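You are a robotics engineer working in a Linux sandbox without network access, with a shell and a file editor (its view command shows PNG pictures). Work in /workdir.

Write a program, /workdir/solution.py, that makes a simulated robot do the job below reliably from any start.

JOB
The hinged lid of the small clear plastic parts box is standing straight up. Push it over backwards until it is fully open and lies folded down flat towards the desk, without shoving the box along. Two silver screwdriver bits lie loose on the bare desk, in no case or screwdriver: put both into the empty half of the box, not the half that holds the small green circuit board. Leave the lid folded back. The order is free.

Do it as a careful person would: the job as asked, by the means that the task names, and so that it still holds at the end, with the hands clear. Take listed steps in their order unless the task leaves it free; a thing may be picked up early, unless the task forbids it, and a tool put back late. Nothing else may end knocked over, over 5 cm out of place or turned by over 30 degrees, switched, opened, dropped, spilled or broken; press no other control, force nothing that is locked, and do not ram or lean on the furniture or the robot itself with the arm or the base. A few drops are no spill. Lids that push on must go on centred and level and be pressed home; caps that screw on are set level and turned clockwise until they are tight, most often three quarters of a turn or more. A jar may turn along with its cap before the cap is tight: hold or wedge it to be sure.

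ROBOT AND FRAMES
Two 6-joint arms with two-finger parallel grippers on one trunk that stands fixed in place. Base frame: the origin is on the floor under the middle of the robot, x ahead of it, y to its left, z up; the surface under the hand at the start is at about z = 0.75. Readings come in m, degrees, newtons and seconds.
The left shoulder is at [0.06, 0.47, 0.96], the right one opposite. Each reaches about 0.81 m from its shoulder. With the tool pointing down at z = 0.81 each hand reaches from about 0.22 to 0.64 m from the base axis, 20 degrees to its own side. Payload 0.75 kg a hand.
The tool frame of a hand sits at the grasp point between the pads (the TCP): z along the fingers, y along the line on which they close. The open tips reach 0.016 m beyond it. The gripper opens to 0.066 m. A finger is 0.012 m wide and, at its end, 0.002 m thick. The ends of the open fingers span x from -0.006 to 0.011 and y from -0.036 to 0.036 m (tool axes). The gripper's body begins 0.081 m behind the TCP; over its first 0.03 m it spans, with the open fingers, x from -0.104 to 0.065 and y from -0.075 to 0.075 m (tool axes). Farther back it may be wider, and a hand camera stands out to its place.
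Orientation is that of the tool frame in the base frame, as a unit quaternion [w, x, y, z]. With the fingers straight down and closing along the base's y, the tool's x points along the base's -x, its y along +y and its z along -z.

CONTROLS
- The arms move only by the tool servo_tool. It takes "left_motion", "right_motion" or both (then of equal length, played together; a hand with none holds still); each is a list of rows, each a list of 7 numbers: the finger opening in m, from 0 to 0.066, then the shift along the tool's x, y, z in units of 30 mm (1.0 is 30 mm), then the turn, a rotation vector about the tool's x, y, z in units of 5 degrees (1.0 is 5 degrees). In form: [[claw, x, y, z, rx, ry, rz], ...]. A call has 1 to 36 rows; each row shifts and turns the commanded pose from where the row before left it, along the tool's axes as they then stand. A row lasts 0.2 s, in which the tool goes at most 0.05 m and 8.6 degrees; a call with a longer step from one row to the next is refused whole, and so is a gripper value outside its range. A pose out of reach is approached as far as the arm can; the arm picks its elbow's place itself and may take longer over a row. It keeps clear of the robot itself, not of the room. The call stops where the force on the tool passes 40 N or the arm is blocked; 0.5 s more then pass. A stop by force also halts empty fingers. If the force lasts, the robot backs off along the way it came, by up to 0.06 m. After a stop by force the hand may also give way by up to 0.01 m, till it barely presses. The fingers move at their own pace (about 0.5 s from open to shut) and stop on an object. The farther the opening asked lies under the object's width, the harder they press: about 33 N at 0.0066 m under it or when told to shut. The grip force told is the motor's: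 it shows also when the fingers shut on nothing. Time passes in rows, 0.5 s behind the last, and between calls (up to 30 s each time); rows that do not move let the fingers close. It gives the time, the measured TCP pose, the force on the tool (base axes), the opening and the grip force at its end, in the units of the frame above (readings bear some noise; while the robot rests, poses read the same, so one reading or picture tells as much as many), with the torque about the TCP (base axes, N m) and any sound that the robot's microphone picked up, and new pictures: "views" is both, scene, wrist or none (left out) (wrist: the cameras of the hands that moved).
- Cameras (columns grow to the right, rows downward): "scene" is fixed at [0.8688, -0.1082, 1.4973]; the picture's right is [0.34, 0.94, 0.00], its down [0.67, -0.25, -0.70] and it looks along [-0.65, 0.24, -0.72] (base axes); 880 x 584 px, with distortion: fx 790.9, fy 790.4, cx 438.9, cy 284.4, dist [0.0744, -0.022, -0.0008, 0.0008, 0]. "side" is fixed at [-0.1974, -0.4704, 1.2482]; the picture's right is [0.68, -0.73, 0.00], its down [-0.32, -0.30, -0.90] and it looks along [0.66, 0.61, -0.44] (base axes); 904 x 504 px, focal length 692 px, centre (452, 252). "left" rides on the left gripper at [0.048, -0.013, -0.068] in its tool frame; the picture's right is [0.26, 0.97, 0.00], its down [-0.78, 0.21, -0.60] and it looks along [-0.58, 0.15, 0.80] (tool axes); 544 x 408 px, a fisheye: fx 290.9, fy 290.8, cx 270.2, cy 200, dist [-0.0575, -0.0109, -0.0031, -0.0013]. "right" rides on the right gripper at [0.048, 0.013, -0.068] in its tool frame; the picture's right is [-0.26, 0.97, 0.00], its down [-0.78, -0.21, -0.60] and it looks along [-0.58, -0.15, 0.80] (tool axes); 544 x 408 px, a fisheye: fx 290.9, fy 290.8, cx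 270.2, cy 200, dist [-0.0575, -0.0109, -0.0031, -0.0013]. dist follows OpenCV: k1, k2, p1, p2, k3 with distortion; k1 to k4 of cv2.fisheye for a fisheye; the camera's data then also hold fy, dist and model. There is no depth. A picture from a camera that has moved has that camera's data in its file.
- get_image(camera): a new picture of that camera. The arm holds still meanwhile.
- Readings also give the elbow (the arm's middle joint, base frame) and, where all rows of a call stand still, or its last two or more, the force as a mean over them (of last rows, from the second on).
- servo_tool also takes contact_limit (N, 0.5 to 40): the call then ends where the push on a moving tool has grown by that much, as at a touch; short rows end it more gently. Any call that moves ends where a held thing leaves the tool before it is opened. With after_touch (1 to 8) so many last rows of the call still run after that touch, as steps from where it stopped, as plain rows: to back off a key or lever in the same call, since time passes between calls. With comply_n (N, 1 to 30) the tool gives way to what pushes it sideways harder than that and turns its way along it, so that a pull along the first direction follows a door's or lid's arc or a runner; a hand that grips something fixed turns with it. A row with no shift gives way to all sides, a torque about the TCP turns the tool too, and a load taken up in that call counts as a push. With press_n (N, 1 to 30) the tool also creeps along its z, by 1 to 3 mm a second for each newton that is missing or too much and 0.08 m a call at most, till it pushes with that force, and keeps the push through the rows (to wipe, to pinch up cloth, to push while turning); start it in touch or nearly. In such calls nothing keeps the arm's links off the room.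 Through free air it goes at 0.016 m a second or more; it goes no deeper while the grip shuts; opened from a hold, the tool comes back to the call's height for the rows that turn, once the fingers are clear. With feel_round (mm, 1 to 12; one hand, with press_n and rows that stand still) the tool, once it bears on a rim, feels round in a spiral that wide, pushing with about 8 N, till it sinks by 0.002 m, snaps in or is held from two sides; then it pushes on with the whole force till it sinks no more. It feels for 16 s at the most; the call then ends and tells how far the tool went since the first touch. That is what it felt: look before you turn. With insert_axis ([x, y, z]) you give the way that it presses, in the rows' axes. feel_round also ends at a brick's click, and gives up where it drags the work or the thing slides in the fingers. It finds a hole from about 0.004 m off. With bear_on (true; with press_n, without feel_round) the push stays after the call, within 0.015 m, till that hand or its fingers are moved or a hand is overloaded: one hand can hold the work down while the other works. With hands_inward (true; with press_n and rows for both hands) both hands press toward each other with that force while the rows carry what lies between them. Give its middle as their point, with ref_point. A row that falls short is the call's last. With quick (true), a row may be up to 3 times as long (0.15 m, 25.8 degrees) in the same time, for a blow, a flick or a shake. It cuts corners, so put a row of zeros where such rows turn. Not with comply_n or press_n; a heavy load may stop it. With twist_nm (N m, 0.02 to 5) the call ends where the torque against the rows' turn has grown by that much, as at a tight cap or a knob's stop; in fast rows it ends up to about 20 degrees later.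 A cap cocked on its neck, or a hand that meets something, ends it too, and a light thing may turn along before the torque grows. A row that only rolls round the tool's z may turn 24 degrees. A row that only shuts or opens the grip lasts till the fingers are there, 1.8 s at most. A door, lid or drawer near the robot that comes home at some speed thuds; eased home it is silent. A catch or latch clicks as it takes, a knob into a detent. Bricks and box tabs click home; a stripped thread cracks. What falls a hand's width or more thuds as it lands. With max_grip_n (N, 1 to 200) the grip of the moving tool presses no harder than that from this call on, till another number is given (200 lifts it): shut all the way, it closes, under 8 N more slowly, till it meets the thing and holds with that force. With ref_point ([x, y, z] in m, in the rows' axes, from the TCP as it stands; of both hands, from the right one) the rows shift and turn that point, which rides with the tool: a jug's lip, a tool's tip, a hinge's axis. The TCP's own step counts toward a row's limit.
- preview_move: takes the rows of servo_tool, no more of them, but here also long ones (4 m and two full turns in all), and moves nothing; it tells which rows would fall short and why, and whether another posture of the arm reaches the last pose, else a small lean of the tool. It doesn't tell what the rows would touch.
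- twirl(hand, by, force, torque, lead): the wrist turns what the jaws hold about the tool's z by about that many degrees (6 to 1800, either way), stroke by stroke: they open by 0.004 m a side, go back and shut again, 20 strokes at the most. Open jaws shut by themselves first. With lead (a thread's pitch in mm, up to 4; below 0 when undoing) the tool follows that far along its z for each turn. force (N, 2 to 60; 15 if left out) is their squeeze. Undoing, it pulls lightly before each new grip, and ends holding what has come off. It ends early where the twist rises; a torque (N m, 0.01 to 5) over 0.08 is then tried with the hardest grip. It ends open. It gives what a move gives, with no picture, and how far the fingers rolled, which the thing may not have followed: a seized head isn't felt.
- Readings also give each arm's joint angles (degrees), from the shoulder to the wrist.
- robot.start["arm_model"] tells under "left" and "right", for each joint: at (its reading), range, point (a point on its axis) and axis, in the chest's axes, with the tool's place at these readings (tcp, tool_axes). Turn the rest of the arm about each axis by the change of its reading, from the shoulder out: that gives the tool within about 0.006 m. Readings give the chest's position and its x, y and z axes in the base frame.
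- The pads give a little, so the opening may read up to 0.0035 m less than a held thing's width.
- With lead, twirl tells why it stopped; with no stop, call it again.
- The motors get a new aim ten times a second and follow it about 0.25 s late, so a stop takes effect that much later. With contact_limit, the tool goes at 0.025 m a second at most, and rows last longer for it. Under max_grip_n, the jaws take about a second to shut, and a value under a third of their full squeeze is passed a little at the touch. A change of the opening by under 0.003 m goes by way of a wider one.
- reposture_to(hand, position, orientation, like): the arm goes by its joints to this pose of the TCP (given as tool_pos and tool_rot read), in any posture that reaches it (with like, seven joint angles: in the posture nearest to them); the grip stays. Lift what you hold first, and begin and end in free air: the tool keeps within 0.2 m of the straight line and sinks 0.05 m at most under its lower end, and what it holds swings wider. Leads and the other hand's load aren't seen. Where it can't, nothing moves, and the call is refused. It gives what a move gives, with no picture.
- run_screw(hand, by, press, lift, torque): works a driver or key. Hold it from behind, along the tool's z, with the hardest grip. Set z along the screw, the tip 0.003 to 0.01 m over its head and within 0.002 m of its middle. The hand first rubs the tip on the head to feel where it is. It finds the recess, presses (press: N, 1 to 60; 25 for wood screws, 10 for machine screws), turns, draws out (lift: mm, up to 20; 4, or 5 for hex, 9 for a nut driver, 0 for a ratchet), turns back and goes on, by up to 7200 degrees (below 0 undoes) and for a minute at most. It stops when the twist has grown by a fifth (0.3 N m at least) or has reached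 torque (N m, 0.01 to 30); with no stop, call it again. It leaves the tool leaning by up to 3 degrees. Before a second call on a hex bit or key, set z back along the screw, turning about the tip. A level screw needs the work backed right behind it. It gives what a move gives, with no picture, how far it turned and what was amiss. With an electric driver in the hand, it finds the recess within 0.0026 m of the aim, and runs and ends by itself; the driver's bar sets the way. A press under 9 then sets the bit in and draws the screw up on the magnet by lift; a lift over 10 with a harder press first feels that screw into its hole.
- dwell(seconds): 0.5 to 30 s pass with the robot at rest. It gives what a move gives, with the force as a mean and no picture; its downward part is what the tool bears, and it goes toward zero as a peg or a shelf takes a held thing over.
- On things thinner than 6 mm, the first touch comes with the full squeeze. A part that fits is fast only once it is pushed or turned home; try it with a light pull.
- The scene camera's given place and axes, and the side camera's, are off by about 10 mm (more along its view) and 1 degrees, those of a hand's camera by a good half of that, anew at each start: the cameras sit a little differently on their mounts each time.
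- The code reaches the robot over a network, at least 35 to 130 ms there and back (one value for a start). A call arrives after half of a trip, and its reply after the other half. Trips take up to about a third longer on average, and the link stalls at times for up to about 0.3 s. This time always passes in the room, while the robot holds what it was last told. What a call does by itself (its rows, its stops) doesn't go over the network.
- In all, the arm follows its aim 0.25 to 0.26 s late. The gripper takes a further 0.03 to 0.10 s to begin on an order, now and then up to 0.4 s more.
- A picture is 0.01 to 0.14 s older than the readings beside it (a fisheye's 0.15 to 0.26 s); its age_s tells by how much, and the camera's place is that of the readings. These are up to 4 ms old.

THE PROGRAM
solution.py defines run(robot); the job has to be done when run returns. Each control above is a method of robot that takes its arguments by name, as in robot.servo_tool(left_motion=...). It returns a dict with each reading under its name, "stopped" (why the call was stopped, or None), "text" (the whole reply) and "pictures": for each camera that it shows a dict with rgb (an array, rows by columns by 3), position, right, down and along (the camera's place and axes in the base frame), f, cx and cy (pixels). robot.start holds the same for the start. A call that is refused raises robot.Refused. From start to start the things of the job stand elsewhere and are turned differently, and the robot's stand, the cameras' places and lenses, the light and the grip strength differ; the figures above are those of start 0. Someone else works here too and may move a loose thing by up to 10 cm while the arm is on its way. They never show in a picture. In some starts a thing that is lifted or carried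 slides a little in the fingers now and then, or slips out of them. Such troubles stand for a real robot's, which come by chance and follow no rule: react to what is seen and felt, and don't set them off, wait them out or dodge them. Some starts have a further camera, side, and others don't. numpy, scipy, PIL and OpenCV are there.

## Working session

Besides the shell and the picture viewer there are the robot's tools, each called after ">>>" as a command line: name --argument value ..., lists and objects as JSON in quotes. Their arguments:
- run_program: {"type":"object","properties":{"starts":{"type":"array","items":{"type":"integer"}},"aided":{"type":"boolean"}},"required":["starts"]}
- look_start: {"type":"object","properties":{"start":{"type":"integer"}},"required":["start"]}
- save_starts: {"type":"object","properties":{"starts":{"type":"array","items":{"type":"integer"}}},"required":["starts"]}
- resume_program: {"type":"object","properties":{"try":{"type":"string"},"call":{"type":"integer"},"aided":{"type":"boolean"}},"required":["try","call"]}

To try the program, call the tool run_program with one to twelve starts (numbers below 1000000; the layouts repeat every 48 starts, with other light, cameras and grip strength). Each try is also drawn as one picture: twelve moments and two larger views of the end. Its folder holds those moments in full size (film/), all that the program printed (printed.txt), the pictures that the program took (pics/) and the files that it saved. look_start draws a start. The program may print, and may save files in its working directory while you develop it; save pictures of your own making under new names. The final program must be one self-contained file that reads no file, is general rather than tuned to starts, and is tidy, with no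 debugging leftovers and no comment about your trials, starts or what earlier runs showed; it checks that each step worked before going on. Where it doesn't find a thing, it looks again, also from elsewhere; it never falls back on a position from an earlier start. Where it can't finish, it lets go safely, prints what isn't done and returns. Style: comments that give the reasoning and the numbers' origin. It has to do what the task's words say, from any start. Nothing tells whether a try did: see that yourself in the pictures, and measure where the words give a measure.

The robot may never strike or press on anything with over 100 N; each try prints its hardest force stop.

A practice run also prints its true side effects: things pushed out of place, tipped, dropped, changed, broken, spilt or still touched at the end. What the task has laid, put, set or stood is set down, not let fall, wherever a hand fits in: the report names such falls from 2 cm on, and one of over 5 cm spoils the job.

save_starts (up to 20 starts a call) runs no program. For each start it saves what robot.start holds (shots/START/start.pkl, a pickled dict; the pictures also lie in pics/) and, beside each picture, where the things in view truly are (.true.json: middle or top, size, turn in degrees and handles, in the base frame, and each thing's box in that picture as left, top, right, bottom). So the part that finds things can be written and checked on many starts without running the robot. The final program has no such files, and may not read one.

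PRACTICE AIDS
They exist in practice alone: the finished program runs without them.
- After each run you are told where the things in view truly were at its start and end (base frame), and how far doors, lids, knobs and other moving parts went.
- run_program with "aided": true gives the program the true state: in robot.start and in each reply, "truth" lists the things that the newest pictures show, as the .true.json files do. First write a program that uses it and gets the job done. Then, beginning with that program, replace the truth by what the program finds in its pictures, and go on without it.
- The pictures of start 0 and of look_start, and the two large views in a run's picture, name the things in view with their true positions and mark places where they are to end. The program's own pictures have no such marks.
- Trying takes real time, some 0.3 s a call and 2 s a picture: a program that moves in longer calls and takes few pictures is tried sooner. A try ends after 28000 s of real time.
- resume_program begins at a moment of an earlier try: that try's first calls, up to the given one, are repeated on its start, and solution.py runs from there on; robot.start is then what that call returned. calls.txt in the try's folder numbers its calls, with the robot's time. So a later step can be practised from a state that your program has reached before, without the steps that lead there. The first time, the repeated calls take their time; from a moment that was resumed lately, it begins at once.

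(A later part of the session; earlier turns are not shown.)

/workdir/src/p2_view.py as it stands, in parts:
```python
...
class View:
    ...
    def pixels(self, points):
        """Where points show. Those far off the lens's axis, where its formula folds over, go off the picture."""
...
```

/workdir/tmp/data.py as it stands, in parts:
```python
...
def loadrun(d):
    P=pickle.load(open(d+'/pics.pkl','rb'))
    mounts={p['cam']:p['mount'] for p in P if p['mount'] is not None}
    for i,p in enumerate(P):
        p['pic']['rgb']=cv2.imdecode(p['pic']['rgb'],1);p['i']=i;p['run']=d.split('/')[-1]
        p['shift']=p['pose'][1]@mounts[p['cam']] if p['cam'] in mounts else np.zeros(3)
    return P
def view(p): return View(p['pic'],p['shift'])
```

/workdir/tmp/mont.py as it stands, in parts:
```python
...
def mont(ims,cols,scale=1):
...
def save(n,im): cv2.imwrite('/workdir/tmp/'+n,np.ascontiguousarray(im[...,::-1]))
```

```bash
cd /workdir; cat src/p3_find.py src/p4_plan.py
```

```text
from p2_view import *
from collections import namedtuple
# ---8<---

BIT_Z = DESK + 0.002                         # a bit is a 4 mm hexagon, 26 mm long
BOARD_Z = DESK + 0.005                       # the board measures 44 by 48 mm
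FLOOR_Z = DESK + 0.002                       # the box measures 126 by 74 by 22 mm
HINGE_Z = DESK + 0.023
BOX_HALF, BOX_DEPTH, LID_LENGTH = 0.063, 0.075, 0.077
LID_UP, LID_FLAT = 95.0, 170.0               # degrees from shut; the hinge stops at 170

Bit = namedtuple("Bit", "place axis quality")


class Box:
    """The box's own frame: u along the hinge towards the empty half, v backwards, from the hinge's middle."""

    def __init__(self, board, yaw):
        self.board, self.yaw = board, yaw
        self.u, self.v = unit(yaw), unit(yaw + 90)
        self.hinge = at_height(board + 0.031 * self.u + 0.038 * self.v, HINGE_Z)
        self.empty_half = self.point(0.03, -0.038, FLOOR_Z)

    def point(self, u, v, z):
        return at_height(self.hinge + u * self.u + v * self.v, z)

    def local(self, points):
        return np.moveaxis((points - self.hinge) @ np.array([self.u, self.v, UP]).T, -1, 0)

    def along_lid(self, angle):
        return -np.cos(np.radians(angle)) * self.v + np.sin(np.radians(angle)) * UP

    def outside(self, points, u_range=(-BOX_HALF, BOX_HALF), v_range=(-BOX_DEPTH, 0.0)):
        """Distance, seen from above, from a rectangle of this frame (the box's body); negative inside it."""
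        u, v, _ = self.local(points)
        du, dv = (np.maximum(low - x, x - high) for x, (low, high) in ((u, u_range), (v, v_range)))
        return np.hypot(np.maximum(du, 0), np.maximum(dv, 0)) + np.minimum(np.maximum(du, dv), 0)

    def from_lid(self, points, angle):
        offsets, along = points - self.hinge, self.along_lid(angle)
        nearest = (np.clip(offsets @ self.u, -BOX_HALF, BOX_HALF)[..., None] * self.u
                   + np.clip(offsets @ along, 0.0, LID_LENGTH)[..., None] * along)
        return np.linalg.norm(offsets - nearest, axis=-1)

    def from_walls(self, points):
        """Distance from the walls and the divider."""
        level = np.minimum(np.abs(self.outside(points)), self.outside(points, (0.0, 0.0)))
        return np.hypot(level, np.maximum(points[..., 2] - HINGE_Z, 0.0))

    def hides(self, view, point, margin):
        """Whether the line of sight to a point on the desk runs through the box, whose hinges look like bits."""
        return min(self.outside(view.at_level(point, z)) for z in np.linspace(BIT_Z, HINGE_Z, 4)) < margin


def find_box(view):
    """The box, placed by its green board, or None. The plastic itself hardly shows."""
    points = view.field(BOARD_Z)
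    _, greenness, _, brightness = view.sample(points).transpose(2, 0, 1)
    best, best_fill = None, 0.92             # green parts of the drone fill less of their bounding rectangle
    for level in (0.12, 0.18, 0.26):         # glare and the clear lid wash the green out, from 0.6 down to 0.25
        mask = ((greenness > level) & (brightness > 25)).astype(np.uint8)
        mask = cv2.morphologyEx(mask, cv2.MORPH_OPEN, np.ones((3, 3)))
        for contour in cv2.findContours(mask, cv2.RETR_EXTERNAL, cv2.CHAIN_APPROX_SIMPLE)[0]:
            (column, row), size, angle = cv2.minAreaRect(contour)
            if min(size) < 38 or max(size) > 55:
                continue
            place = points[0, 0] + [row * 0.001, column * 0.001, 0.0]
            patch = view.sample(grid(place, (0.03, 0.03), 0.001, BOARD_Z, -angle))[..., 1]
            board, border = patch[10:-10, 10:-10], np.r_[patch[0], patch[-1], patch[:, 0], patch[:, -1]]
            # The end with the holes and the amber tape is the least green, and points at the empty half.
            ends = [board[-15:, 8:-8].mean(), board[8:-8, -15:].mean(), board[:15, 8:-8].mean(), board[8:-8, :15].mean()]
            green = np.percentile(board, 75)
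            fill = cv2.contourArea(cv2.convexHull(contour)) / np.prod(size)
            if fill > best_fill and np.median(border) < 0.3 * green and np.diff(np.sort(ends))[0] > 0.12 * green:
                best, best_fill = Box(place, wrap(90 * np.argmin(ends) - angle)), fill
    return best


def grey_excess(layers):
    """How much greyer than its surroundings each point of a 1 mm grid is."""
    grey = np.where(layers[..., 3] < 1, 0.4, layers[..., 0])
    ground = cv2.medianBlur(np.clip(grey * 250 + 100, 0, 255).astype(np.uint8), 21) / 250.0 - 0.4
    return cv2.GaussianBlur(grey - np.minimum(ground, 0.15), (0, 0), 0.8)


def find_bits(view):
    """Steel-grey strips of a bit's size with bare wood all round, the clearest first."""
    points = view.field(BIT_Z)
    layers = view.sample(points)
    excess, found = grey_excess(layers), []
    for level in (0.04, 0.06, 0.09, 0.13, 0.18):
        _, labels, boxes, _ = cv2.connectedComponentsWithStats((excess > level).astype(np.uint8))
        for label in np.flatnonzero((boxes[:, 4] > 35) & (boxes[:, 2:4].max(axis=1) < 37)):
            left, top, wide, high = boxes[label, :4]
            window = np.s_[max(top - 8, 0):top + high + 8, max(left - 8, 0):left + wide + 8]
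            blob = labels[window] == label
            gap = cv2.distanceTransform((~blob).astype(np.uint8), cv2.DIST_L2, 3)
            ring = (gap > 2.5) & (gap < 7)
            spots, near = points[window][blob], layers[window]
            axis = np.linalg.eigh(np.cov(spots[:, :2].T))[1][:, 1]
            length = np.ptp(spots[:, :2] @ axis) * 1000 + 1
            width = blob.sum() / length
            peak, clutter = np.percentile(excess[window][blob], 90), np.percentile(excess[window][ring], 95)
            # Sizes count at about half the peak. Black things are grey too, but far darker than the wood.
            if (0.25 < level / peak < 0.62 and 17 < length < 34 and width < 7 and clutter < 0.45 * peak
                    and near[ring, 2].mean() > 0.85 and near[blob, 3].mean() > 0.72 * near[ring, 3].mean()):
                quality = min(peak, 0.22) - 2.5 * max(clutter, 0) - 0.006 * abs(length - 26) - 0.02 * max(width - 5, 0)
                found.append(Bit(spots.mean(axis=0), heading(axis), quality))
    bits = []
    for bit in sorted(found, key=lambda bit: -bit.quality):
        if bit.quality > 0.02 and all(apart(bit.place, other.place) > 0.008 for other in bits):
            bits.append(bit)
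    return bits


def loose_bits(view, box):
    """The bits that lie on the desk, outside the box; the box is taken from this same picture if it shows it."""
    here = find_box(view)
    return [bit for bit in find_bits(view) if not (here or box).hides(view, bit.place, 0.007 if here else 0.015)]


def bits_inside(view, box):
    """Places of the bits in the empty half. Two that touch make one blob, so they are counted by its area."""
    points = grid(box.empty_half, (0.045, 0.05), 0.001, FLOOR_Z + 0.002, box.yaw)
    excess = grey_excess(view.sample(points))
    # The box's edges show as grey lines too, but a millimetre wide.
    thick = cv2.morphologyEx(excess, cv2.MORPH_OPEN, cv2.getStructuringElement(cv2.MORPH_CROSS, (3, 3)))
    floor = box.outside(points, (0.003, BOX_HALF - 0.003), (0.003 - BOX_DEPTH, -0.003)) < 0
    count, labels = cv2.connectedComponents(((thick > 0.055) & floor).astype(np.uint8))
    found = []
    for label in range(1, count):
        blob = labels == label
        peak = np.percentile(thick[blob], 90)
        area = (blob & (thick > 0.45 * peak)).sum()
        if peak > 0.08 and area > 30:
            found += [points[blob].mean(axis=0)] * (2 if area > 150 else 1)
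    return found


def lid_scores(views, box, angles):
    scores = np.zeros((len(angles), 3))
    for view in views:
        shade = view.layers[..., 0] + 0.5 * np.log(view.layers[..., 3] + 20.0)
        lines = np.clip(cv2.GaussianBlur(shade, (0, 0), 0.7) - cv2.GaussianBlur(shade, (0, 0), 2.0), -0.03, 0.03)
        slides, shares = np.arange(-0.003, 0.0031, 0.0005)[:, None, None], np.linspace(0.0, 1.0, 60)[None, :, None]
        for index, angle in enumerate(angles):
            along = box.along_lid(angle)
            edges = [(LID_LENGTH + slides) * along + (2 * shares - 1) * (BOX_HALF - 0.004) * box.u]
            edges += [(0.012 + shares * (LID_LENGTH - 0.016)) * along + side * (BOX_HALF + slides) * box.u for side in (-1, 1)]
            scores[index] += [view.sample(box.hinge + edge, lines).mean(axis=1).max() for edge in edges]
    return scores / len(views)


def lid_angle(views, box):
    """The angle at which the lid's three free edges best match thin bright lines in the pictures."""
    angles = np.arange(46.0, 181.0, 2.0)
    return angles[lid_scores(views, box, angles).sum(axis=1).argmax()]
from p3_find import *
from scipy.ndimage import binary_opening, distance_transform_edt, gaussian_filter1d, map_coordinates
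from scipy.sparse import coo_matrix
from scipy.sparse.csgraph import dijkstra
# ---8<---

TALL = DESK + 0.1                            # things other than bare wood are taken to be this high
CARRY = DESK + 0.04                          # over the box's walls, yet a bit that slips has not far to fall
FARTHEST = 0.685                             # from the shoulder, with the fingers leaning by 26 degrees

Pose = namedtuple("Pose", "tip yaw lean cost")


def hand_points(opening):
    """Points on the underside of the hand, from the middle of the fingertips (tool frame, from its outline)."""
    points = []
    for back in (0.0, 0.01, 0.02, 0.032, 0.045, 0.056, 0.068, 0.082):        # the fingers widen over 68 mm
        share = min(back / 0.068, 1.0)
        for x in np.linspace(-0.005 - 0.026 * share, 0.005 + 0.02 * share, 3):
            points += [[x, side * (opening / 2 + 0.002 + 0.025 * share), -back] for side in (-1, 1)]
    for xs, ys, back in ((np.linspace(-0.035, 0.03, 5), np.linspace(-0.075, 0.075, 9), 0.097),      # rail
                         (np.linspace(0.04, 0.065, 3), np.linspace(-0.025, 0.025, 3), 0.084),       # hand camera
                         (np.linspace(-0.107, -0.05, 4), np.linspace(-0.025, 0.025, 3), 0.111)):    # housing opposite
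        points += [[x, y, -back] for x in xs for y in ys]
    return np.array(points)


class Desk:
    """Where the desk is bare, as the distance of each spot from the nearest thing other than the box."""

    STEP = 0.005

    def __init__(self, views, box):
        self.points = grid(BENCH_MIDDLE, BENCH_HALF, self.STEP, DESK)
        bare = box.outside(self.points) < 0.012
        for view in views:
            near = np.linalg.norm(self.points - view.place, axis=-1) < 0.38
            bare |= binary_opening((view.sample(self.points)[..., 2] > 0.5) & near, np.ones((3, 3)))
        things = binary_opening(~bare, np.ones((3, 3)))      # what is under 15 mm wide is flat: bits, leads
        self.gaps = (distance_transform_edt(~things) - distance_transform_edt(things)) * self.STEP

    def gap(self, points):
        cells = (points[..., :2] - self.points[0, 0, :2]) / self.STEP
        return map_coordinates(self.gaps, np.moveaxis(cells, -1, 0), order=1, mode="nearest")

    def risk(self, points):
        """Cost of having the hand's points low over or beside things of unknown height."""
        beside, above = 0.03 - self.gap(points), TALL + 0.015 - points[..., 2]
        depths = np.clip(np.minimum(beside, above), 0.0, 0.04) / 0.01
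        return depths.max() ** 2 + 0.25 * np.sum(depths ** 2)

    def way(self, arm, start, end, box, lid):
        """A way to carry a bit, and whether it may be taken low.

        It keeps over bare wood and off the lid and the board's half, so that a bit that slips can be picked up again.
        """
        points = self.points[::2, ::2]
        gaps = np.minimum(self.gaps[::2, ::2], box.from_lid(points + (CARRY + 0.02 - DESK) * UP, lid) + 0.05 * (lid > 150))
        shunned = np.minimum(box.outside(points, u_range=(-BOX_HALF, 0.0)),
                             box.outside(points, v_range=(0.0, LID_LENGTH * (lid > 150))))
        beyond = np.linalg.norm((points - arm.shoulder)[..., :2], axis=-1) > FARTHEST
        cost = (1 + (np.clip(0.06 - gaps, 0, 0.06) / 0.012) ** 2 + (np.clip(0.03 - shunned, 0, 0.03) / 0.008) ** 2
                + 500 * beyond).ravel()
        flat = points.reshape(-1, 3)
        index = np.arange(len(flat)).reshape(points.shape[:2])
        pairs = np.hstack([[a.ravel(), b.ravel()] for a, b in (
            (index[1:], index[:-1]), (index[:, 1:], index[:, :-1]),
            (index[1:, 1:], index[:-1, :-1]), (index[1:, :-1], index[:-1, 1:]))])
        weights = cost[pairs].sum(axis=0) * np.linalg.norm(flat[pairs[0]] - flat[pairs[1]], axis=1)
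        first, last = (np.linalg.norm((flat - point)[:, :2], axis=1).argmin() for point in (start, end))
        _, towards = dijkstra(coo_matrix((weights, pairs), shape=(len(flat),) * 2), directed=False, indices=last,
                              return_predecessors=True)
        cells = [first]
        while cells[-1] != last:
            cells.append(towards[cells[-1]])
        way = gaussian_filter1d(flat[cells], 1.5, axis=0, mode="nearest")[2:-2:2]
        return list(way) + [end], gaps.ravel()[cells].min() > 0.008


def best_pose(arm, options, opening, desk, clearance):
    """The cheapest of the options that the arm reaches and that keeps clear of the box, or None.

    clearance(points) is the distance from the box's parts. The hand is truly up to 6 degrees from where it is
    read, so what is needed grows with the distance from the fingertips: 3 mm there, 12 mm at the rail.
    """
    outline, rated = hand_points(opening), []
    needed = 0.003 + 0.075 * np.linalg.norm(outline, axis=1)
    for option in options:
        axes = attitude(option.yaw, option.lean)
        if arm.stretch(option.tip, axes) > REACH or abs(wrap(option.yaw - arm.bearing(option.tip))) > 160:
            continue
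        points = option.tip + outline @ axes.T
        spare = (clearance(points) / needed).min()
        if spare > 1.0:
            cost = option.cost + desk.risk(points) + 4 * max(2.5 - spare, 0.0) ** 2
            rated.append(option._replace(cost=cost))
    for option in sorted(rated, key=lambda option: option.cost):
        if arm.joints_allow(option.tip, option.lean):
            return option
    return None


def leans(yaw, pitches, rolls):
    """(lean, pitch, roll) for the fingers tilted along the hand's heading and across it."""
    return [((pitch * unit(yaw) + roll * unit(yaw + 90))[:2], pitch, roll) for pitch in pitches for roll in rolls]


def plan_grasp(arm, bit, desk, box, lid):
    """A tilt along the bit is harmless, and the pads turn a bit that lies askew; a tilt across it lifts one finger."""
    options = [Pose(at_height(bit.place, DESK), yaw, lean, (skew / 22) ** 2 + (pitch / 14) ** 2 + (roll / 4) ** 2)
               for skew in range(-45, 46, 15) for yaw in (bit.axis + skew, bit.axis + skew + 180)
               for lean, pitch, roll in leans(yaw, range(-25, 26, 5), range(-12, 13, 4))]
    return best_pose(arm, options, 0.024, desk, lambda points: np.minimum(box.from_lid(points, lid), box.from_walls(points)))


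def plan_place(arm, desk, box, lid, taken):
    """In the empty half, beside what lies there. Facing across the hinge keeps the board in the hand's view."""
    options = []
    for u in (0.024, 0.03, 0.036):
        for v in (-0.047, -0.038, -0.029):
            tip = box.point(u, v, FLOOR_Z + 0.004)
            crowding = sum((max(0.02 - apart(tip, other), 0.0) / 0.007) ** 2 for other in taken)
            for yaw in (box.yaw + 90, box.yaw - 90):
                options += [Pose(tip, yaw, lean, crowding + (pitch / 14) ** 2 + (roll / 14) ** 2)
                            for lean, pitch, roll in leans(yaw, range(-24, 25, 4), range(-24, 25, 4))
                            if np.hypot(pitch, roll) < 27]
    return best_pose(arm, options, 0.011, desk, lambda points: np.minimum(box.from_lid(points, lid), box.from_walls(points)))


def plan_stopover(giver, taker, start, desk, box):
    """A bare spot out of the lid's way that both arms reach; the bit is laid pointing at the taker's shoulder."""
    points = desk.points.reshape(-1, 3)
    room = np.minimum(desk.gaps.ravel(), box.outside(points, v_range=(-BOX_DEPTH, LID_LENGTH)) - 0.01)
    giving, taking = (np.linalg.norm((points - arm.shoulder)[:, :2], axis=1) for arm in (giver, taker))
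    cost = ((np.clip(0.07 - room, 0, None) / 0.01) ** 2 + (np.clip(giving - 0.6, 0, None) / 0.04) ** 2
            + (np.clip(taking - 0.58, 0, None) / 0.03) ** 2 + np.linalg.norm(points - start, axis=1) / 0.1)
    cost[(room < 0.025) | (giving > FARTHEST - 0.01) | (taking > FARTHEST - 0.02)] = np.inf
    if not np.isfinite(cost.min()):
        return None
    tip = at_height(points[cost.argmin()], DESK + 0.003)
    options = [Pose(tip, yaw, lean, (pitch / 14) ** 2 + (roll / 14) ** 2)
               for yaw in (taker.bearing(tip), taker.bearing(tip) + 180)
               for lean, pitch, roll in leans(yaw, range(-27, 28, 3), range(-27, 28, 3))]
    return best_pose(giver, options, 0.011, desk, box.from_walls)
```

```bash
cd /workdir; cat src/p5_job.py src/dev.py solution.py
```

```text
from p4_plan import *
# ---8<---

PUSH_RADIUS = 0.058                          # far out on the lid, where least force is needed, yet well short of its edge


class Job:
    """Looks, does the next thing that is still to be done, and looks again."""

    def __init__(self, robot):
        self.robot = robot
        self.arms = [Arm(robot, "left"), Arm(robot, "right")]
        self.box = self.desk = None
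        self.lid = LID_UP
        self.leads = []                      # places where a loose bit was seen
        self.inside = []                     # places of the bits in the empty half

    # ---- looking

    def use(self, arm):
        for other in self.arms:
            if other is not arm:
                other.park()

    def nearest_arm(self, point):
        return min(self.arms, key=lambda arm: apart(arm.shoulder, point))

    def look(self, arm):
        turn = Rotation.from_rotvec(Rotation.from_euler("z", arm.bearing(arm.tip), degrees=True).apply(arm.tilt))
        return View(arm.picture(), arm.axes @ arm.mount).turned(arm.tip, turn)

    def survey(self):
        """Both hands go over the desk: finds the box, the loose bits and the bare wood."""
        views = []
        for arm in self.arms:
            self.use(arm)
            side, shots = np.sign(arm.shoulder[1]), []
            for x, y in ((0.25, 0.28), (0.37, 0.28), (0.49, 0.28), (0.49, 0.08), (0.37, 0.08), (0.25, 0.08)):
                arm.travel(np.array([x, side * y, 0.9]), 0.0)
                shots.append((arm.picture(), arm.axes))
            if arm.mount is None:
                arm.mount = finger_shift([picture for picture, _ in shots], arm.tcp, arm.axes)
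            if arm.mount is None:
                raise Trouble(f"the {arm.side} camera doesn't show its fingertips")
            views += [View(picture, axes @ arm.mount) for picture, axes in shots]
        boxes = [(np.linalg.norm(box.board - view.place), box) for view in views if (box := find_box(view))]
        self.box = min(boxes, key=lambda pair: pair[0])[1] if boxes else self.box_from_afar()
        self.desk = Desk(views, self.box)
        self.leads = []
        self.note([bit for view in views for bit in loose_bits(view, self.box) if np.linalg.norm(bit.place - view.place) < 0.31])

    def box_from_afar(self):
        box = find_box(View(self.robot.get_image(camera="scene")["pictures"]["scene"]))
        if box is None:
            raise Trouble("the box is not in sight")
        return box

    def facing_lid(self, arm):
        """The heading across the hinge, backwards if the wrist can roll that far."""
        backwards = self.box.yaw + 90
        return backwards if abs(wrap(backwards - arm.bearing(self.box.hinge))) < 150 else backwards + 180

    def over_box(self, arm):
        """Brings the hand over the box and finds the box from there."""
        self.use(arm)
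        for _ in range(4):
            spot = self.box.point(0.0, -0.032, TRAVEL)
            arm.travel(spot, self.facing_lid(arm))
            view = self.look(arm)
            box = find_box(view)
            self.box = box or self.box_from_afar()
            if box and apart(box.point(0.0, -0.032, TRAVEL), spot) < 0.025:
                return view
        raise Trouble("the box doesn't show from above")

    def inspect(self, arm):
        """Measures the box's place, the lid's angle and what lies in the empty half.

        The hand is tilted by up to 6 degrees against its readings, which shifts the board by 14 mm from up
        here, and by more from higher up. The tilt is the turn that makes the two heights agree.
        """
        low, low_tip = self.over_box(arm), arm.tip
        arm.move(low_tip + 0.065 * UP)
        high = self.look(arm)
        again = find_box(high)
        if again is None or apart(again.board, self.box.board) > 0.02:
            raise Trouble("the box doesn't show in the same place twice")
        sights = [(low, low_tip, self.box.board), (high, arm.tip, again.board)]

        def board_places(tilt):
            turn = Rotation.from_rotvec([*tilt, 0.0])
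            return [view.turned(tip, turn).at_level(tip + turn.apply(board - tip), BOARD_Z) for view, tip, board in sights]

        tilt = least_squares(lambda tilt: np.subtract(*board_places(tilt))[:2], [0.0, 0.0], bounds=(-0.15, 0.15)).x
        arm.tilt = arm.tilt + Rotation.from_euler("z", -arm.bearing(arm.tip), degrees=True).apply([*tilt, 0.0])
        views = [view.turned(tip, Rotation.from_rotvec([*tilt, 0.0])) for view, tip, _ in sights]
        self.box = find_box(views[0]) or Box(board_places(tilt)[0], self.box.yaw)
        self.inside = bits_inside(views[0], self.box)
        self.note(loose_bits(views[0], self.box))
        return lid_angle(views, self.box)

    def note(self, bits):
        """Adds sightings to the leads. The hands' tilt errors put the same bit up to 3 cm apart in two pictures."""
        for bit in sorted(bits, key=lambda bit: -bit.quality):
            if all(apart(bit.place, lead.place) > 0.03 for lead in self.leads):
                self.leads.append(bit)
        self.leads.sort(key=lambda lead: -lead.quality)

    def see_bit(self, arm, near, radius):
        bits = [bit for bit in loose_bits(self.look(arm), self.box) if apart(bit.place, near) < radius]
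        return max(bits, key=lambda bit: bit.quality, default=None)

    # ---- the lid

    def swing_lid(self, arm, angle):
        """Pushes the lid round its hinge with the shut fingertips."""
        self.inspect(arm)
        box, sense = self.box, np.sign(angle - self.lid)

        def contact(at):
            # While the lid leans towards the finger its edge meets the finger's side, 19 mm up. The finger
            # has to rise as that edge does, or the two jam and the box is shoved.
            if sense * (at - 90) < 0:
                point = box.hinge + LID_LENGTH * box.along_lid(at) - (LID_LENGTH - PUSH_RADIUS) * UP
            else:
                point = box.hinge + PUSH_RADIUS * box.along_lid(at)
            return point - sense * 0.007 * np.sin(np.radians(at)) * box.v

        arc = [contact(at) for at in np.linspace(self.lid, angle, 16)]
        start, end = arc[0] - sense * 0.028 * box.v, arc[-1]
        options = [Pose(end, yaw, lean, (pitch / 10) ** 2 + (roll / 10) ** 2) for yaw in [self.facing_lid(arm)]
                   for lean, pitch, roll in leans(yaw, range(-27, 28, 3), range(-27, 28, 3))]
        pose = best_pose(arm, options, 0.0, self.desk, lambda points: np.ones(len(points)))
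        if pose is None:
            raise Trouble("the lid is out of reach")
        arm.travel(at_height(start, TRAVEL), pose.yaw, pose.lean, opening=0.0)
        arm.move(start, pose.yaw, pose.lean, step=0.012)
        if angle == LID_FLAT:
            arm.move(end + 0.008 * UP, pose.yaw, pose.lean, step=0.006, via=arc[:-2])
            arm.lower(end[2] + arm.overhang(pose))
        else:
            arm.move(end, pose.yaw, pose.lean, step=0.006, via=arc[:-1])
            arm.move(end - sense * 0.015 * box.v + 0.01 * UP, step=0.006)
        self.lid = angle
        self.inspect(arm)

    def in_lids_way(self, place):
        """Under the folded lid, or too close beside it for the fingers."""
        return self.box.outside(place, v_range=(0.0, LID_LENGTH)) < 0.035

    # ---- the bits

    def pick(self, arm, lead):
        """Checks the lead from close by and picks the bit up. False if there is no bit."""
        self.use(arm)
        if self.lid < LID_FLAT:
            self.inspect(arm)
        arm.travel(at_height(lead.place, TRAVEL), arm.bearing(lead.place))
        bit = self.see_bit(arm, lead.place, 0.04)
        if bit is None:
            return False
        pose = plan_grasp(arm, bit, self.desk, self.box, self.lid)
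        if self.lid < LID_FLAT and (pose is None or pose.cost > 12):
            for angle in (60.0,):
                better = plan_grasp(arm, bit, self.desk, self.box, angle)
                if better and self.lid > angle and (pose is None or better.cost < pose.cost - 4):
                    self.swing_lid(arm, angle)
                    return self.pick(arm, bit)
        if pose is None:
            raise Trouble("the hand doesn't fit over the bit")
        arm.travel(at_height(bit.place, TRAVEL), pose.yaw, pose.lean, opening=0.03)
        # The hand's tilt error shifts what its camera sees by less and less as the fingertips come down to it.
        for height, radius in ((0.83, 0.03), (0.795, 0.02), (0.772, 0.012)):
            arm.move(at_height(bit.place, height), pose.yaw, pose.lean, step=0.015)
            bit = self.see_bit(arm, bit.place, radius)
            if bit is None:
                raise Trouble("the bit is no longer where it was")
        arm.opening = 0.018 + 0.012 * abs(np.sin(np.radians(pose.yaw - bit.axis)))
        arm.move(at_height(bit.place, DESK + 0.007), pose.yaw, pose.lean, step=0.003, via=[at_height(bit.place, DESK + 0.016)])
        arm.lower(DESK - 0.006)
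        arm.relax()
        arm.grip(0.0)
        arm.rise(CARRY)
        if not arm.holds():
            raise Trouble("the fingers missed the bit")
        return True

    def carry(self, arm, pose):
        way, low = self.desk.way(arm, arm.tip, pose.tip, self.box, self.lid)
        height = CARRY if low else TRAVEL
        arm.rise(height)
        way = [at_height(point, height) for point in way]
        arm.move(way[-1], pose.yaw, pose.lean, step=0.016, via=way[:-1])
        if not low:
            arm.move(at_height(pose.tip, CARRY), pose.yaw, pose.lean, step=0.016)
        if not arm.holds():
            raise Trouble("the bit slipped out")

    def set_down(self, arm, pose):
        arm.move(pose.tip + 0.005 * UP, pose.yaw, pose.lean, step=0.004, via=[pose.tip + 0.028 * UP])
        arm.lower(pose.tip[2])
        arm.grip(0.007)
        arm.grip(0.011)
        arm.rise()

    def fetch(self, lead):
        """Takes one bit into the box, or, where this hand can't get there, to where the next step can."""
        able = [arm for arm in self.arms if apart(arm.shoulder, lead.place) < FARTHEST]
        if not able:
            return
        arm = min(able, key=lambda arm: max(apart(arm.shoulder, lead.place), apart(arm.shoulder, self.box.empty_half)))
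        if not self.pick(arm, lead):
            return
        pose = plan_place(arm, self.desk, self.box, self.lid, self.inside) if self.lid >= LID_UP else None
        if pose is None:
            pose = plan_stopover(arm, self.nearest_arm(self.box.empty_half), arm.tip, self.desk, self.box)
            if pose is None:
                raise Trouble("there is no free spot for the bit")
            self.carry(arm, pose)
            self.set_down(arm, pose)
            self.leads.insert(0, lead._replace(place=at_height(pose.tip, BIT_Z)))
            return
        self.carry(arm, pose._replace(tip=self.box.point(0.022, -0.038, CARRY) + 0.012 * unit(pose.yaw)))
        box = find_box(self.look(arm))
        if box is None:
            raise Trouble("the box is no longer where it was")
        self.box = box
        pose = plan_place(arm, self.desk, self.box, self.lid, self.inside)
        if pose is None:
            raise Trouble("the hand doesn't fit into the box")
        self.set_down(arm, pose)
        self.inspect(arm)

    def step(self):
        """Does the next thing. The lid comes first, unless it would come down over a bit."""
        in_the_way = [lead for lead in self.leads if self.lid < LID_FLAT and self.in_lids_way(lead.place)]
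        if self.desk is None or self.lid == LID_FLAT and not self.leads:
            self.survey()
            self.inspect(self.nearest_arm(self.box.hinge))
        elif self.lid < LID_FLAT and not in_the_way:
            self.swing_lid(self.nearest_arm(self.box.point(0.0, 0.02, HINGE_Z)), LID_FLAT)
        else:
            lead = (in_the_way or self.leads)[0]
            self.leads = [other for other in self.leads if other is not lead]
            self.fetch(lead)

    def work(self):
        for _ in range(14):
            if len(self.inside) >= 2 and self.lid == LID_FLAT:
                break
            try:
                self.step()
            except Trouble as trouble:
                print(f"{trouble}; looking again")
                self.desk = None
        for arm in self.arms:
            arm.park()
"""dev harness: logs calls, pictures (jpeg-free pickles) and truth"""
import sys,pickle,traceback,functools,time
import numpy as np
import p5_job as J
from p5_job import *
LOG=open('dev.txt','w');PICS=[];stack=[];state={'truth':{},'t':0}
def log(*a): print('%6.1f'%state['t'],' '*len(stack),*a,file=LOG,flush=True)
def fmt(x):
    if isinstance(x,Arm): return x.side
    if isinstance(x,Bit): return 'Bit(%s ax%.0f q%.2f)'%(fmt(x.place[:2]),x.axis,x.quality)
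    if isinstance(x,Pose): return 'Pose(%s yaw%.0f lean%s c%.1f)'%(fmt(x.tip),wrap(x.yaw),np.round(x.lean),x.cost)
    if isinstance(x,Box): return 'Box(%s %.0f)'%(fmt(x.hinge[:2]),x.yaw)
    if isinstance(x,np.ndarray): return '['+' '.join('%.4f'%v for v in x.ravel()[:4])+']'
    if isinstance(x,(list,tuple)): return '['+', '.join(fmt(v) for v in x[:8])+']'
    if isinstance(x,(float,np.floating)): return '%.3f'%x
    if isinstance(x,(View,Desk,Job)) or callable(x): return ''
    return str(x)
def trace(owner,name,args=True):
    f=getattr(owner,name)
    @functools.wraps(f)
    def g(*a,**k):
        if args: log('>',name,' '.join(fmt(x) for x in a))
        stack.append(name)
        try: r=f(*a,**k)
        except Exception as e:
            stack.pop();log('!',name,repr(e)[:200]);raise
        stack.pop()
        if name=='survey': log('<survey',fmt(a[0].box),fmt(a[0].leads),[fmt(x.mount) for x in a[0].arms])
        elif name=='inspect': log('<inspect',fmt(a[0].box),'lid',r,'tilt',np.degrees(a[1].tilt[:2]).round(1),'inside',fmt(a[0].inside))
        elif r is not None or not args: log('<',name,fmt(r))
        return r
    setattr(owner,name,g)
trace(Arm,'lower')
class Spy:
    def __init__(s,r): s.r=r;s.start=r.start;s.Refused=r.Refused;s.note(r.start);s.last={}
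    def note(s,rep):
        for t in rep.get('truth') or []:
            state['truth'][t['name']+('*' if 'top' in t and 'box' in t['name'] else '')]=t
    def servo_tool(s,**k):
        rep=s.r.servo_tool(**k);state['t']=rep['time_s'];side='left' if 'left_motion' in k else 'right'
        w,x,y,z=rep[side+'_tool_rot'];R=Rotation.from_quat([x,y,z,w]).as_matrix();tip=np.array(rep[side+'_tool_pos'])+R@TIP
        s.last[side]=(np.array(rep[side+'_tool_pos']),R)
        if stack and stack[-1]!='survey' or rep['stopped']: log('.',side[0],fmt(tip),'w%.4f'%rep[side+'_gripper_width'],rep[side+'_force'],rep['stopped'] or '',rep.get('sound') or '')
        return rep
    def get_image(s,camera):
        rep=s.r.get_image(camera=camera);s.note(rep)
        T={k:v for k,v in state['truth'].items() if '1.8' in k or 'box' in k or 'board' in k}
        arm={a.side:a for a in state['job'].arms}.get(camera)
        p=dict(rep['pictures'][camera]);p['rgb']=cv2.imencode('.png',p['rgb'])[1]
        PICS.append(dict(pic=p,cam=camera,stack=list(stack),T=T,t=state['t'],pose=s.last.get(camera),mount=arm and arm.mount,lid=state['job'].lid))
        if rep.get('truth') and stack and stack[-1]!='survey':
            g=lambda n,k:T.get(n,{}).get(k)
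            log('pic',len(PICS)-1,'lid',g('clear parts box lid','now'),g('clear parts box lid','pivot'),g('clear parts box','yaw'),'f',g('1.8 mm flat bit','centre'),'c',g('1.8 mm cross bit','centre'))
        elif stack and stack[-1]!='survey': log('pic',len(PICS)-1)
        return rep
    def __getattr__(s,n): return getattr(s.r,n)
for n,f in list(vars(Job).items()):
    if callable(f) and n not in ('__init__','use','nearest_arm','look','facing_lid','in_lids_way','work','note','step','over_box') and not n.startswith('_'): trace(Job,n)
for n in ('plan_grasp','plan_place','plan_stopover','best_pose'):
    if hasattr(J,n): trace(J,n,False)
def run(robot):
    spy=Spy(robot);job=Job(spy);state['job']=job
    try: job.work()
    except Exception: print(traceback.format_exc()[-200:]);log(traceback.format_exc())
    pickle.dump(PICS,open('pics.pkl','wb'))
import sys; sys.path.insert(0,'/workdir/src')
from dev import run
```

```bash
cd /workdir; grep -v ' \. ' runs/009_start29/dev.txt | cut -c1-230; ls runs/009_start29
```

```text
   0.0  > survey 
  34.2  <survey Box([0.4682 -0.0688] 0) [Bit([0.3981 -0.2187] ax-152 q0.18)] ['[0.0143 0.0026 -0.0056]', '[-0.0040 -0.0017 0.0101]']
  34.2  > inspect  right
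  39.5   pic 12 lid 94.8 [0.478, -0.074, 0.773] 0.0 f [0.399, -0.227, 0.752] c [0.606, 0.204, 0.752]
  41.3   pic 13 lid 94.8 [0.478, -0.074, 0.773] 0.0 f [0.399, -0.227, 0.752] c [0.606, 0.204, 0.752]
  41.3  <inspect Box([0.4767 -0.0707] 0) lid 92.0 tilt [-2.8 -0.2] inside []
  41.3  > swing_lid  right 170.000
  41.3   > inspect  right
  43.1    pic 14 lid 94.8 [0.478, -0.074, 0.773] 0.0 f [0.399, -0.227, 0.752] c [0.606, 0.204, 0.752]
  44.9    pic 15 lid 94.8 [0.478, -0.074, 0.773] 0.0 f [0.399, -0.227, 0.752] c [0.606, 0.204, 0.752]
  44.9   <inspect Box([0.4750 -0.0727] 0) lid 94.0 tilt [-2.9  0.8] inside []
  44.9   < best_pose Pose([0.4750 -0.0168 0.7831] yaw90 lean[ 6. 27.] c18.9)
  53.8   > lower right 0.786
  57.7   > inspect  right
  62.6    pic 16 lid 169.9 [0.478, -0.074, 0.773] 0.0 f [0.399, -0.227, 0.752] c [0.606, 0.204, 0.752]
  64.3    pic 17 lid 169.9 [0.478, -0.074, 0.773] 0.0 f [0.399, -0.227, 0.752] c [0.606, 0.204, 0.752]
  64.3   <inspect Box([0.4751 -0.0718] 0) lid 172.0 tilt [-2.8  0.7] inside []
  64.3  > fetch  Bit([0.3981 -0.2187] ax-152 q0.18)
  64.3   > pick  right Bit([0.3981 -0.2187] ax-152 q0.18)
  67.4    > see_bit  right [0.3981 -0.2187 0.7520] 0.040
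  67.4     pic 18 lid 169.9 [0.478, -0.074, 0.773] 0.0 f [0.399, -0.227, 0.752] c [0.606, 0.204, 0.752]
  67.4    < see_bit Bit([0.3980 -0.2251] ax-152 q0.15)
  67.4    < plan_grasp Pose([0.3980 -0.2251 0.7500] yaw43 lean[-15. -14.] c4.3)
  71.2    > see_bit  right [0.3980 -0.2251 0.7520] 0.030
  71.2     pic 19 lid 169.9 [0.478, -0.074, 0.773] 0.0 f [0.399, -0.227, 0.752] c [0.606, 0.204, 0.752]
  71.2    < see_bit Bit([0.3979 -0.2236] ax-152 q0.15)
  73.0    > see_bit  right [0.3979 -0.2236 0.7520] 0.020
  73.0     pic 20 lid 169.9 [0.478, -0.074, 0.773] 0.0 f [0.399, -0.227, 0.752] c [0.606, 0.204, 0.752]
  73.0    < see_bit Bit([0.3968 -0.2249] ax-152 q0.14)
  74.5    > see_bit  right [0.3968 -0.2249 0.7520] 0.012
  74.5     pic 21 lid 169.9 [0.478, -0.074, 0.773] 0.0 f [0.399, -0.227, 0.752] c [0.606, 0.204, 0.752]
  74.5    < see_bit Bit([0.3972 -0.2245] ax-153 q0.16)
  76.7    > lower right 0.744
  84.7   < pick True
  84.7   < plan_place Pose([0.5051 -0.1188 0.7560] yaw90 lean[0. 0.] c0.0)
  84.7   > carry  right Pose([0.4971 -0.0978 0.7900] yaw90 lean[0. 0.] c0.0)
  88.3   pic 22 lid 169.9 [0.478, -0.074, 0.773] 0.0 f [0.498, -0.1, 0.79] c [0.606, 0.204, 0.752]
  88.3   < plan_place Pose([0.5053 -0.1179 0.7560] yaw90 lean[0. 0.] c0.0)
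  88.3   > set_down  right Pose([0.5053 -0.1179 0.7560] yaw90 lean[0. 0.] c0.0)
  92.0    > lower right 0.756
 104.6   > inspect  right
 106.0    pic 23 lid 170.0 [0.478, -0.073, 0.773] 0.0 f [0.507, -0.119, 0.754] c [0.606, 0.204, 0.752]
 107.8    pic 24 lid 170.0 [0.478, -0.073, 0.773] 0.0 f [0.507, -0.119, 0.754] c [0.606, 0.204, 0.752]
 107.8   <inspect Box([0.4753 -0.0715] 0) lid 172.0 tilt [-2.8  0.7] inside []
 107.8  > survey 
 142.7  <survey Box([0.4688 -0.0685] 0) [] ['[0.0143 0.0026 -0.0056]', '[-0.0040 -0.0017 0.0101]']
 142.7  > inspect  right
 147.9   pic 37 lid 170.0 [0.478, -0.073, 0.773] 0.0 f [0.507, -0.119, 0.754] c [0.606, 0.204, 0.752]
 149.6   pic 38 lid 170.0 [0.478, -0.073, 0.773] 0.0 f [0.507, -0.119, 0.754] c [0.606, 0.204, 0.752]
 149.6  <inspect Box([0.4750 -0.0702] 0) lid 170.0 tilt [-2.4  0.5] inside []
 149.6  > survey 
 184.7  <survey Box([0.4685 -0.0681] 0) [] ['[0.0143 0.0026 -0.0056]', '[-0.0040 -0.0017 0.0101]']
 184.7  > inspect  right
 189.8   pic 51 lid 170.0 [0.478, -0.073, 0.773] 0.0 f [0.507, -0.119, 0.754] c [0.606, 0.204, 0.752]
 191.6   pic 52 lid 170.0 [0.478, -0.073, 0.773] 0.0 f [0.507, -0.119, 0.754] c [0.606, 0.204, 0.752]
 191.6  <inspect Box([0.4760 -0.0706] 0) lid 172.0 tilt [-2.9  0.3] inside [[0.5069 -0.1127 0.7540]]
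 191.6  > survey 
 226.6  <survey Box([0.4685 -0.0688] 0) [] ['[0.0143 0.0026 -0.0056]', '[-0.0040 -0.0017 0.0101]']
 226.6  > inspect  right
 231.9   pic 65 lid 170.0 [0.478, -0.073, 0.773] 0.0 f [0.507, -0.119, 0.754] c [0.606, 0.204, 0.752]
 233.6   pic 66 lid 170.0 [0.478, -0.073, 0.773] 0.0 f [0.507, -0.119, 0.754] c [0.606, 0.204, 0.752]
 233.6  <inspect Box([0.4777 -0.0707] 0) lid 170.0 tilt [-3.3 -0.1] inside [[0.5087 -0.1153 0.7540]]
 233.6  > survey 
 268.7  <survey Box([0.4683 -0.0679] 0) [] ['[0.0143 0.0026 -0.0056]', '[-0.0040 -0.0017 0.0101]']
 268.7  > inspect  right
 273.7   pic 79 lid 170.0 [0.478, -0.073, 0.773] 0.0 f [0.507, -0.119, 0.754] c [0.606, 0.204, 0.752]
 275.4   pic 80 lid 170.0 [0.478, -0.073, 0.773] 0.0 f [0.507, -0.119, 0.754] c [0.606, 0.204, 0.752]
 275.4  <inspect Box([0.4755 -0.0714] 0) lid 172.0 tilt [-3.   0.7] inside [[0.5062 -0.1139 0.7540]]
 275.4  > survey 
 310.6  <survey Box([0.4684 -0.0685] 0) [] ['[0.0143 0.0026 -0.0056]', '[-0.0040 -0.0017 0.0101]']
 310.6  > inspect  right
 315.7   pic 93 lid 170.0 [0.478, -0.073, 0.773] 0.0 f [0.507, -0.119, 0.754] c [0.606, 0.204, 0.752]
 317.4   pic 94 lid 170.0 [0.478, -0.073, 0.773] 0.0 f [0.507, -0.119, 0.754] c [0.606, 0.204, 0.752]
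 317.4  <inspect Box([0.4734 -0.0734] 0) lid 172.0 tilt [-3.1  1.9] inside [[0.5043 -0.1183 0.7540]]
 317.4  > survey 
 352.8  <survey Box([0.4682 -0.0685] 0) [Bit([0.5285 0.3684] ax83 q0.07)] ['[0.0143 0.0026 -0.0056]', '[-0.0040 -0.0017 0.0101]']
 352.8  > inspect  right
 357.9   pic 107 lid 170.0 [0.478, -0.073, 0.773] 0.0 f [0.507, -0.119, 0.754] c [0.606, 0.204, 0.752]
 359.7   pic 108 lid 170.0 [0.478, -0.073, 0.773] 0.0 f [0.507, -0.119, 0.754] c [0.606, 0.204, 0.752]
 359.7  <inspect Box([0.4754 -0.0716] 0) lid 172.0 tilt [-2.9  0.7] inside [[0.5059 -0.1134 0.7540]]
 359.7  > fetch  Bit([0.5285 0.3684] ax83 q0.07)
 359.7   > pick  left Bit([0.5285 0.3684] ax83 q0.07)
 366.9    > see_bit  left [0.5285 0.3684 0.7520] 0.040
 366.9     pic 109 lid 170.0 [0.478, -0.073, 0.773] 0.0 f [0.507, -0.119, 0.754] c [0.606, 0.204, 0.752]
 366.9   < pick False
 366.9  > survey 
 398.6  <survey Box([0.4685 -0.0683] 0) [] ['[0.0143 0.0026 -0.0056]', '[-0.0040 -0.0017 0.0101]']
 398.6  > inspect  right
 403.4   pic 122 lid 170.0 [0.478, -0.073, 0.773] 0.0 f [0.507, -0.119, 0.754] c [0.606, 0.204, 0.752]
 405.2   pic 123 lid 170.0 [0.478, -0.073, 0.773] 0.0 f [0.507, -0.119, 0.754] c [0.606, 0.204, 0.752]
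 405.2  <inspect Box([0.4758 -0.0698] 0) lid 170.0 tilt [-2.5  0.3] inside [[0.5061 -0.1118 0.7540]]
 405.2  > survey 
 440.0  <survey Box([0.4680 -0.0682] 0) [] ['[0.0143 0.0026 -0.0056]', '[-0.0040 -0.0017 0.0101]']
 440.0  > inspect  right
 445.1   pic 136 lid 170.0 [0.478, -0.073, 0.773] 0.0 f [0.507, -0.119, 0.754] c [0.606, 0.204, 0.752]
 446.8   pic 137 lid 170.0 [0.478, -0.073, 0.773] 0.0 f [0.507, -0.119, 0.754] c [0.606, 0.204, 0.752]
 446.8  <inspect Box([0.4752 -0.0688] 0) lid 170.0 tilt [-1.9  0. ] inside [[0.5057 -0.1118 0.7540]]
 446.8  > survey 
 482.1  <survey Box([0.4680 -0.0679] 0) [] ['[0.0143 0.0026 -0.0056]', '[-0.0040 -0.0017 0.0101]']
 482.1  > inspect  right
 487.1   pic 150 lid 170.0 [0.478, -0.073, 0.773] 0.0 f [0.507, -0.119, 0.754] c [0.606, 0.204, 0.752]
 488.9   pic 151 lid 170.0 [0.478, -0.073, 0.773] 0.0 f [0.507, -0.119, 0.754] c [0.606, 0.204, 0.752]
 488.9  <inspect Box([0.4766 -0.0704] 0) lid 170.0 tilt [-2.8  0.2] inside [[0.5069 -0.1122 0.7540]]
 488.9  > survey 
 524.2  <survey Box([0.4685 -0.0683] 0) [] ['[0.0143 0.0026 -0.0056]', '[-0.0040 -0.0017 0.0101]']
 524.2  > inspect  right
 529.3   pic 164 lid 170.0 [0.478, -0.073, 0.773] 0.0 f [0.507, -0.119, 0.754] c [0.606, 0.204, 0.752]
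 531.0   pic 165 lid 170.0 [0.478, -0.073, 0.773] 0.0 f [0.507, -0.119, 0.754] c [0.606, 0.204, 0.752]
 531.0  <inspect Box([0.4770 -0.0729] 0) lid 172.0 tilt [-3.4  0.6] inside [[0.5077 -0.1153 0.7540]]
calls.txt
dev.txt
film
film.png
pics
pics.pkl
printed.txt
solution.py
```

```bash
cd /workdir; cat tmp/data.py tmp/mont.py; cat summ.py
```

```text
import sys;sys.path[:0]=['/workdir/tmp','/workdir/src','/workdir']
from mont import *
from p2_view import *
def load007():
    out=[]
    for s in (7,13,18,25,26,29):
        L=pickle.load(open(f'/workdir/runs/007_start{s}/log.pkl','rb'))
        T={}
        for e in L:
            for t in e['truth']: T.setdefault(t['name']+('*' if 'top' in t and 'box' in t['name'] else ''),t)
        for side in ('left','right'):
            E=[e for e in L if e['side']==side and e['tag']=='survey']
            sh=finger_shift([e['pic'] for e in E],E[-1]['tcp'],E[-1]['axes'])
            for e in L:
                if e['side']==side:
                    e['view']=View(e['pic'],e['axes']@sh);e['s']=s;e['T']=T;out.append(e)
    return out
import glob
def loadrun(d):
    P=pickle.load(open(d+'/pics.pkl','rb'))
    mounts={p['cam']:p['mount'] for p in P if p['mount'] is not None}
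    for i,p in enumerate(P):
        p['pic']['rgb']=cv2.imdecode(p['pic']['rgb'],1);p['i']=i;p['run']=d.split('/')[-1]
        p['shift']=p['pose'][1]@mounts[p['cam']] if p['cam'] in mounts else np.zeros(3)
    return P
def view(p): return View(p['pic'],p['shift'])
import pickle,sys,cv2,numpy as np
def mont(ims,cols,scale=1):
    ims=[cv2.resize(i,None,fx=scale,fy=scale,interpolation=cv2.INTER_AREA if scale<1 else cv2.INTER_CUBIC) for i in ims]
    h=max(i.shape[0] for i in ims);w=max(i.shape[1] for i in ims)
    rows=(len(ims)+cols-1)//cols
    o=np.zeros((rows*h,cols*w,3),np.uint8)
    for k,i in enumerate(ims):
        if i.ndim==2:i=np.dstack([i]*3)
        o[k//cols*h:k//cols*h+i.shape[0],k%cols*w:k%cols*w+i.shape[1]]=i
    return o
def save(n,im): cv2.imwrite('/workdir/tmp/'+n,np.ascontiguousarray(im[...,::-1]))
import json,glob,pickle,os,sys
import numpy as np
def truth(s):
    T={}
    for f in glob.glob(f'shots/{s}/pics/*.true.json'):
        for t in json.load(open(f))['things']:
            T.setdefault(t['name'],t)
    return T
if __name__=='__main__':
  for s in sorted(int(x) for x in os.listdir('shots')):
    d=pickle.load(open(f'shots/{s}/start.pkl','rb'))
    T=truth(s)
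    l=T['clear parts box lid'];b=T['clear parts box'];f=T['1.8 mm flat bit'];c=T['1.8 mm cross bit']
    off=np.array(f['centre'][:2])-[.349,-.177]
    print(s,len(d['pictures']),'off',off.round(3),'piv',l['pivot'][:2],l['now'],'goal',b['top'],b['yaw'],'f',f['yaw'],'c',(np.array(c['centre'][:2])-off).round(3),c['yaw'],'L',np.round(d['left_tool_pos'],2),'R',np.round(d['right_tool_pos'],2),np.round(d['right_tool_rot'],1)[1:3])
```

```bash
cd /workdir; cat > tmp/a1.py <<'E'
from data import *
from p3_find import *
P=loadrun('/workdir/runs/009_start29')
ims=[]
for p in P[:6]:
    im=p['pic']['rgb'].copy();v=view(p)
    q=v.pixels(np.array([.606,.204,.752]))
    cv2.circle(im,tuple(int(x) for x in q),22,(255,0,0),1)
    ims.append(im)
save('a.png',mont(ims,3))
E
cd tmp; python a1.py
```

```text
(no output)
```

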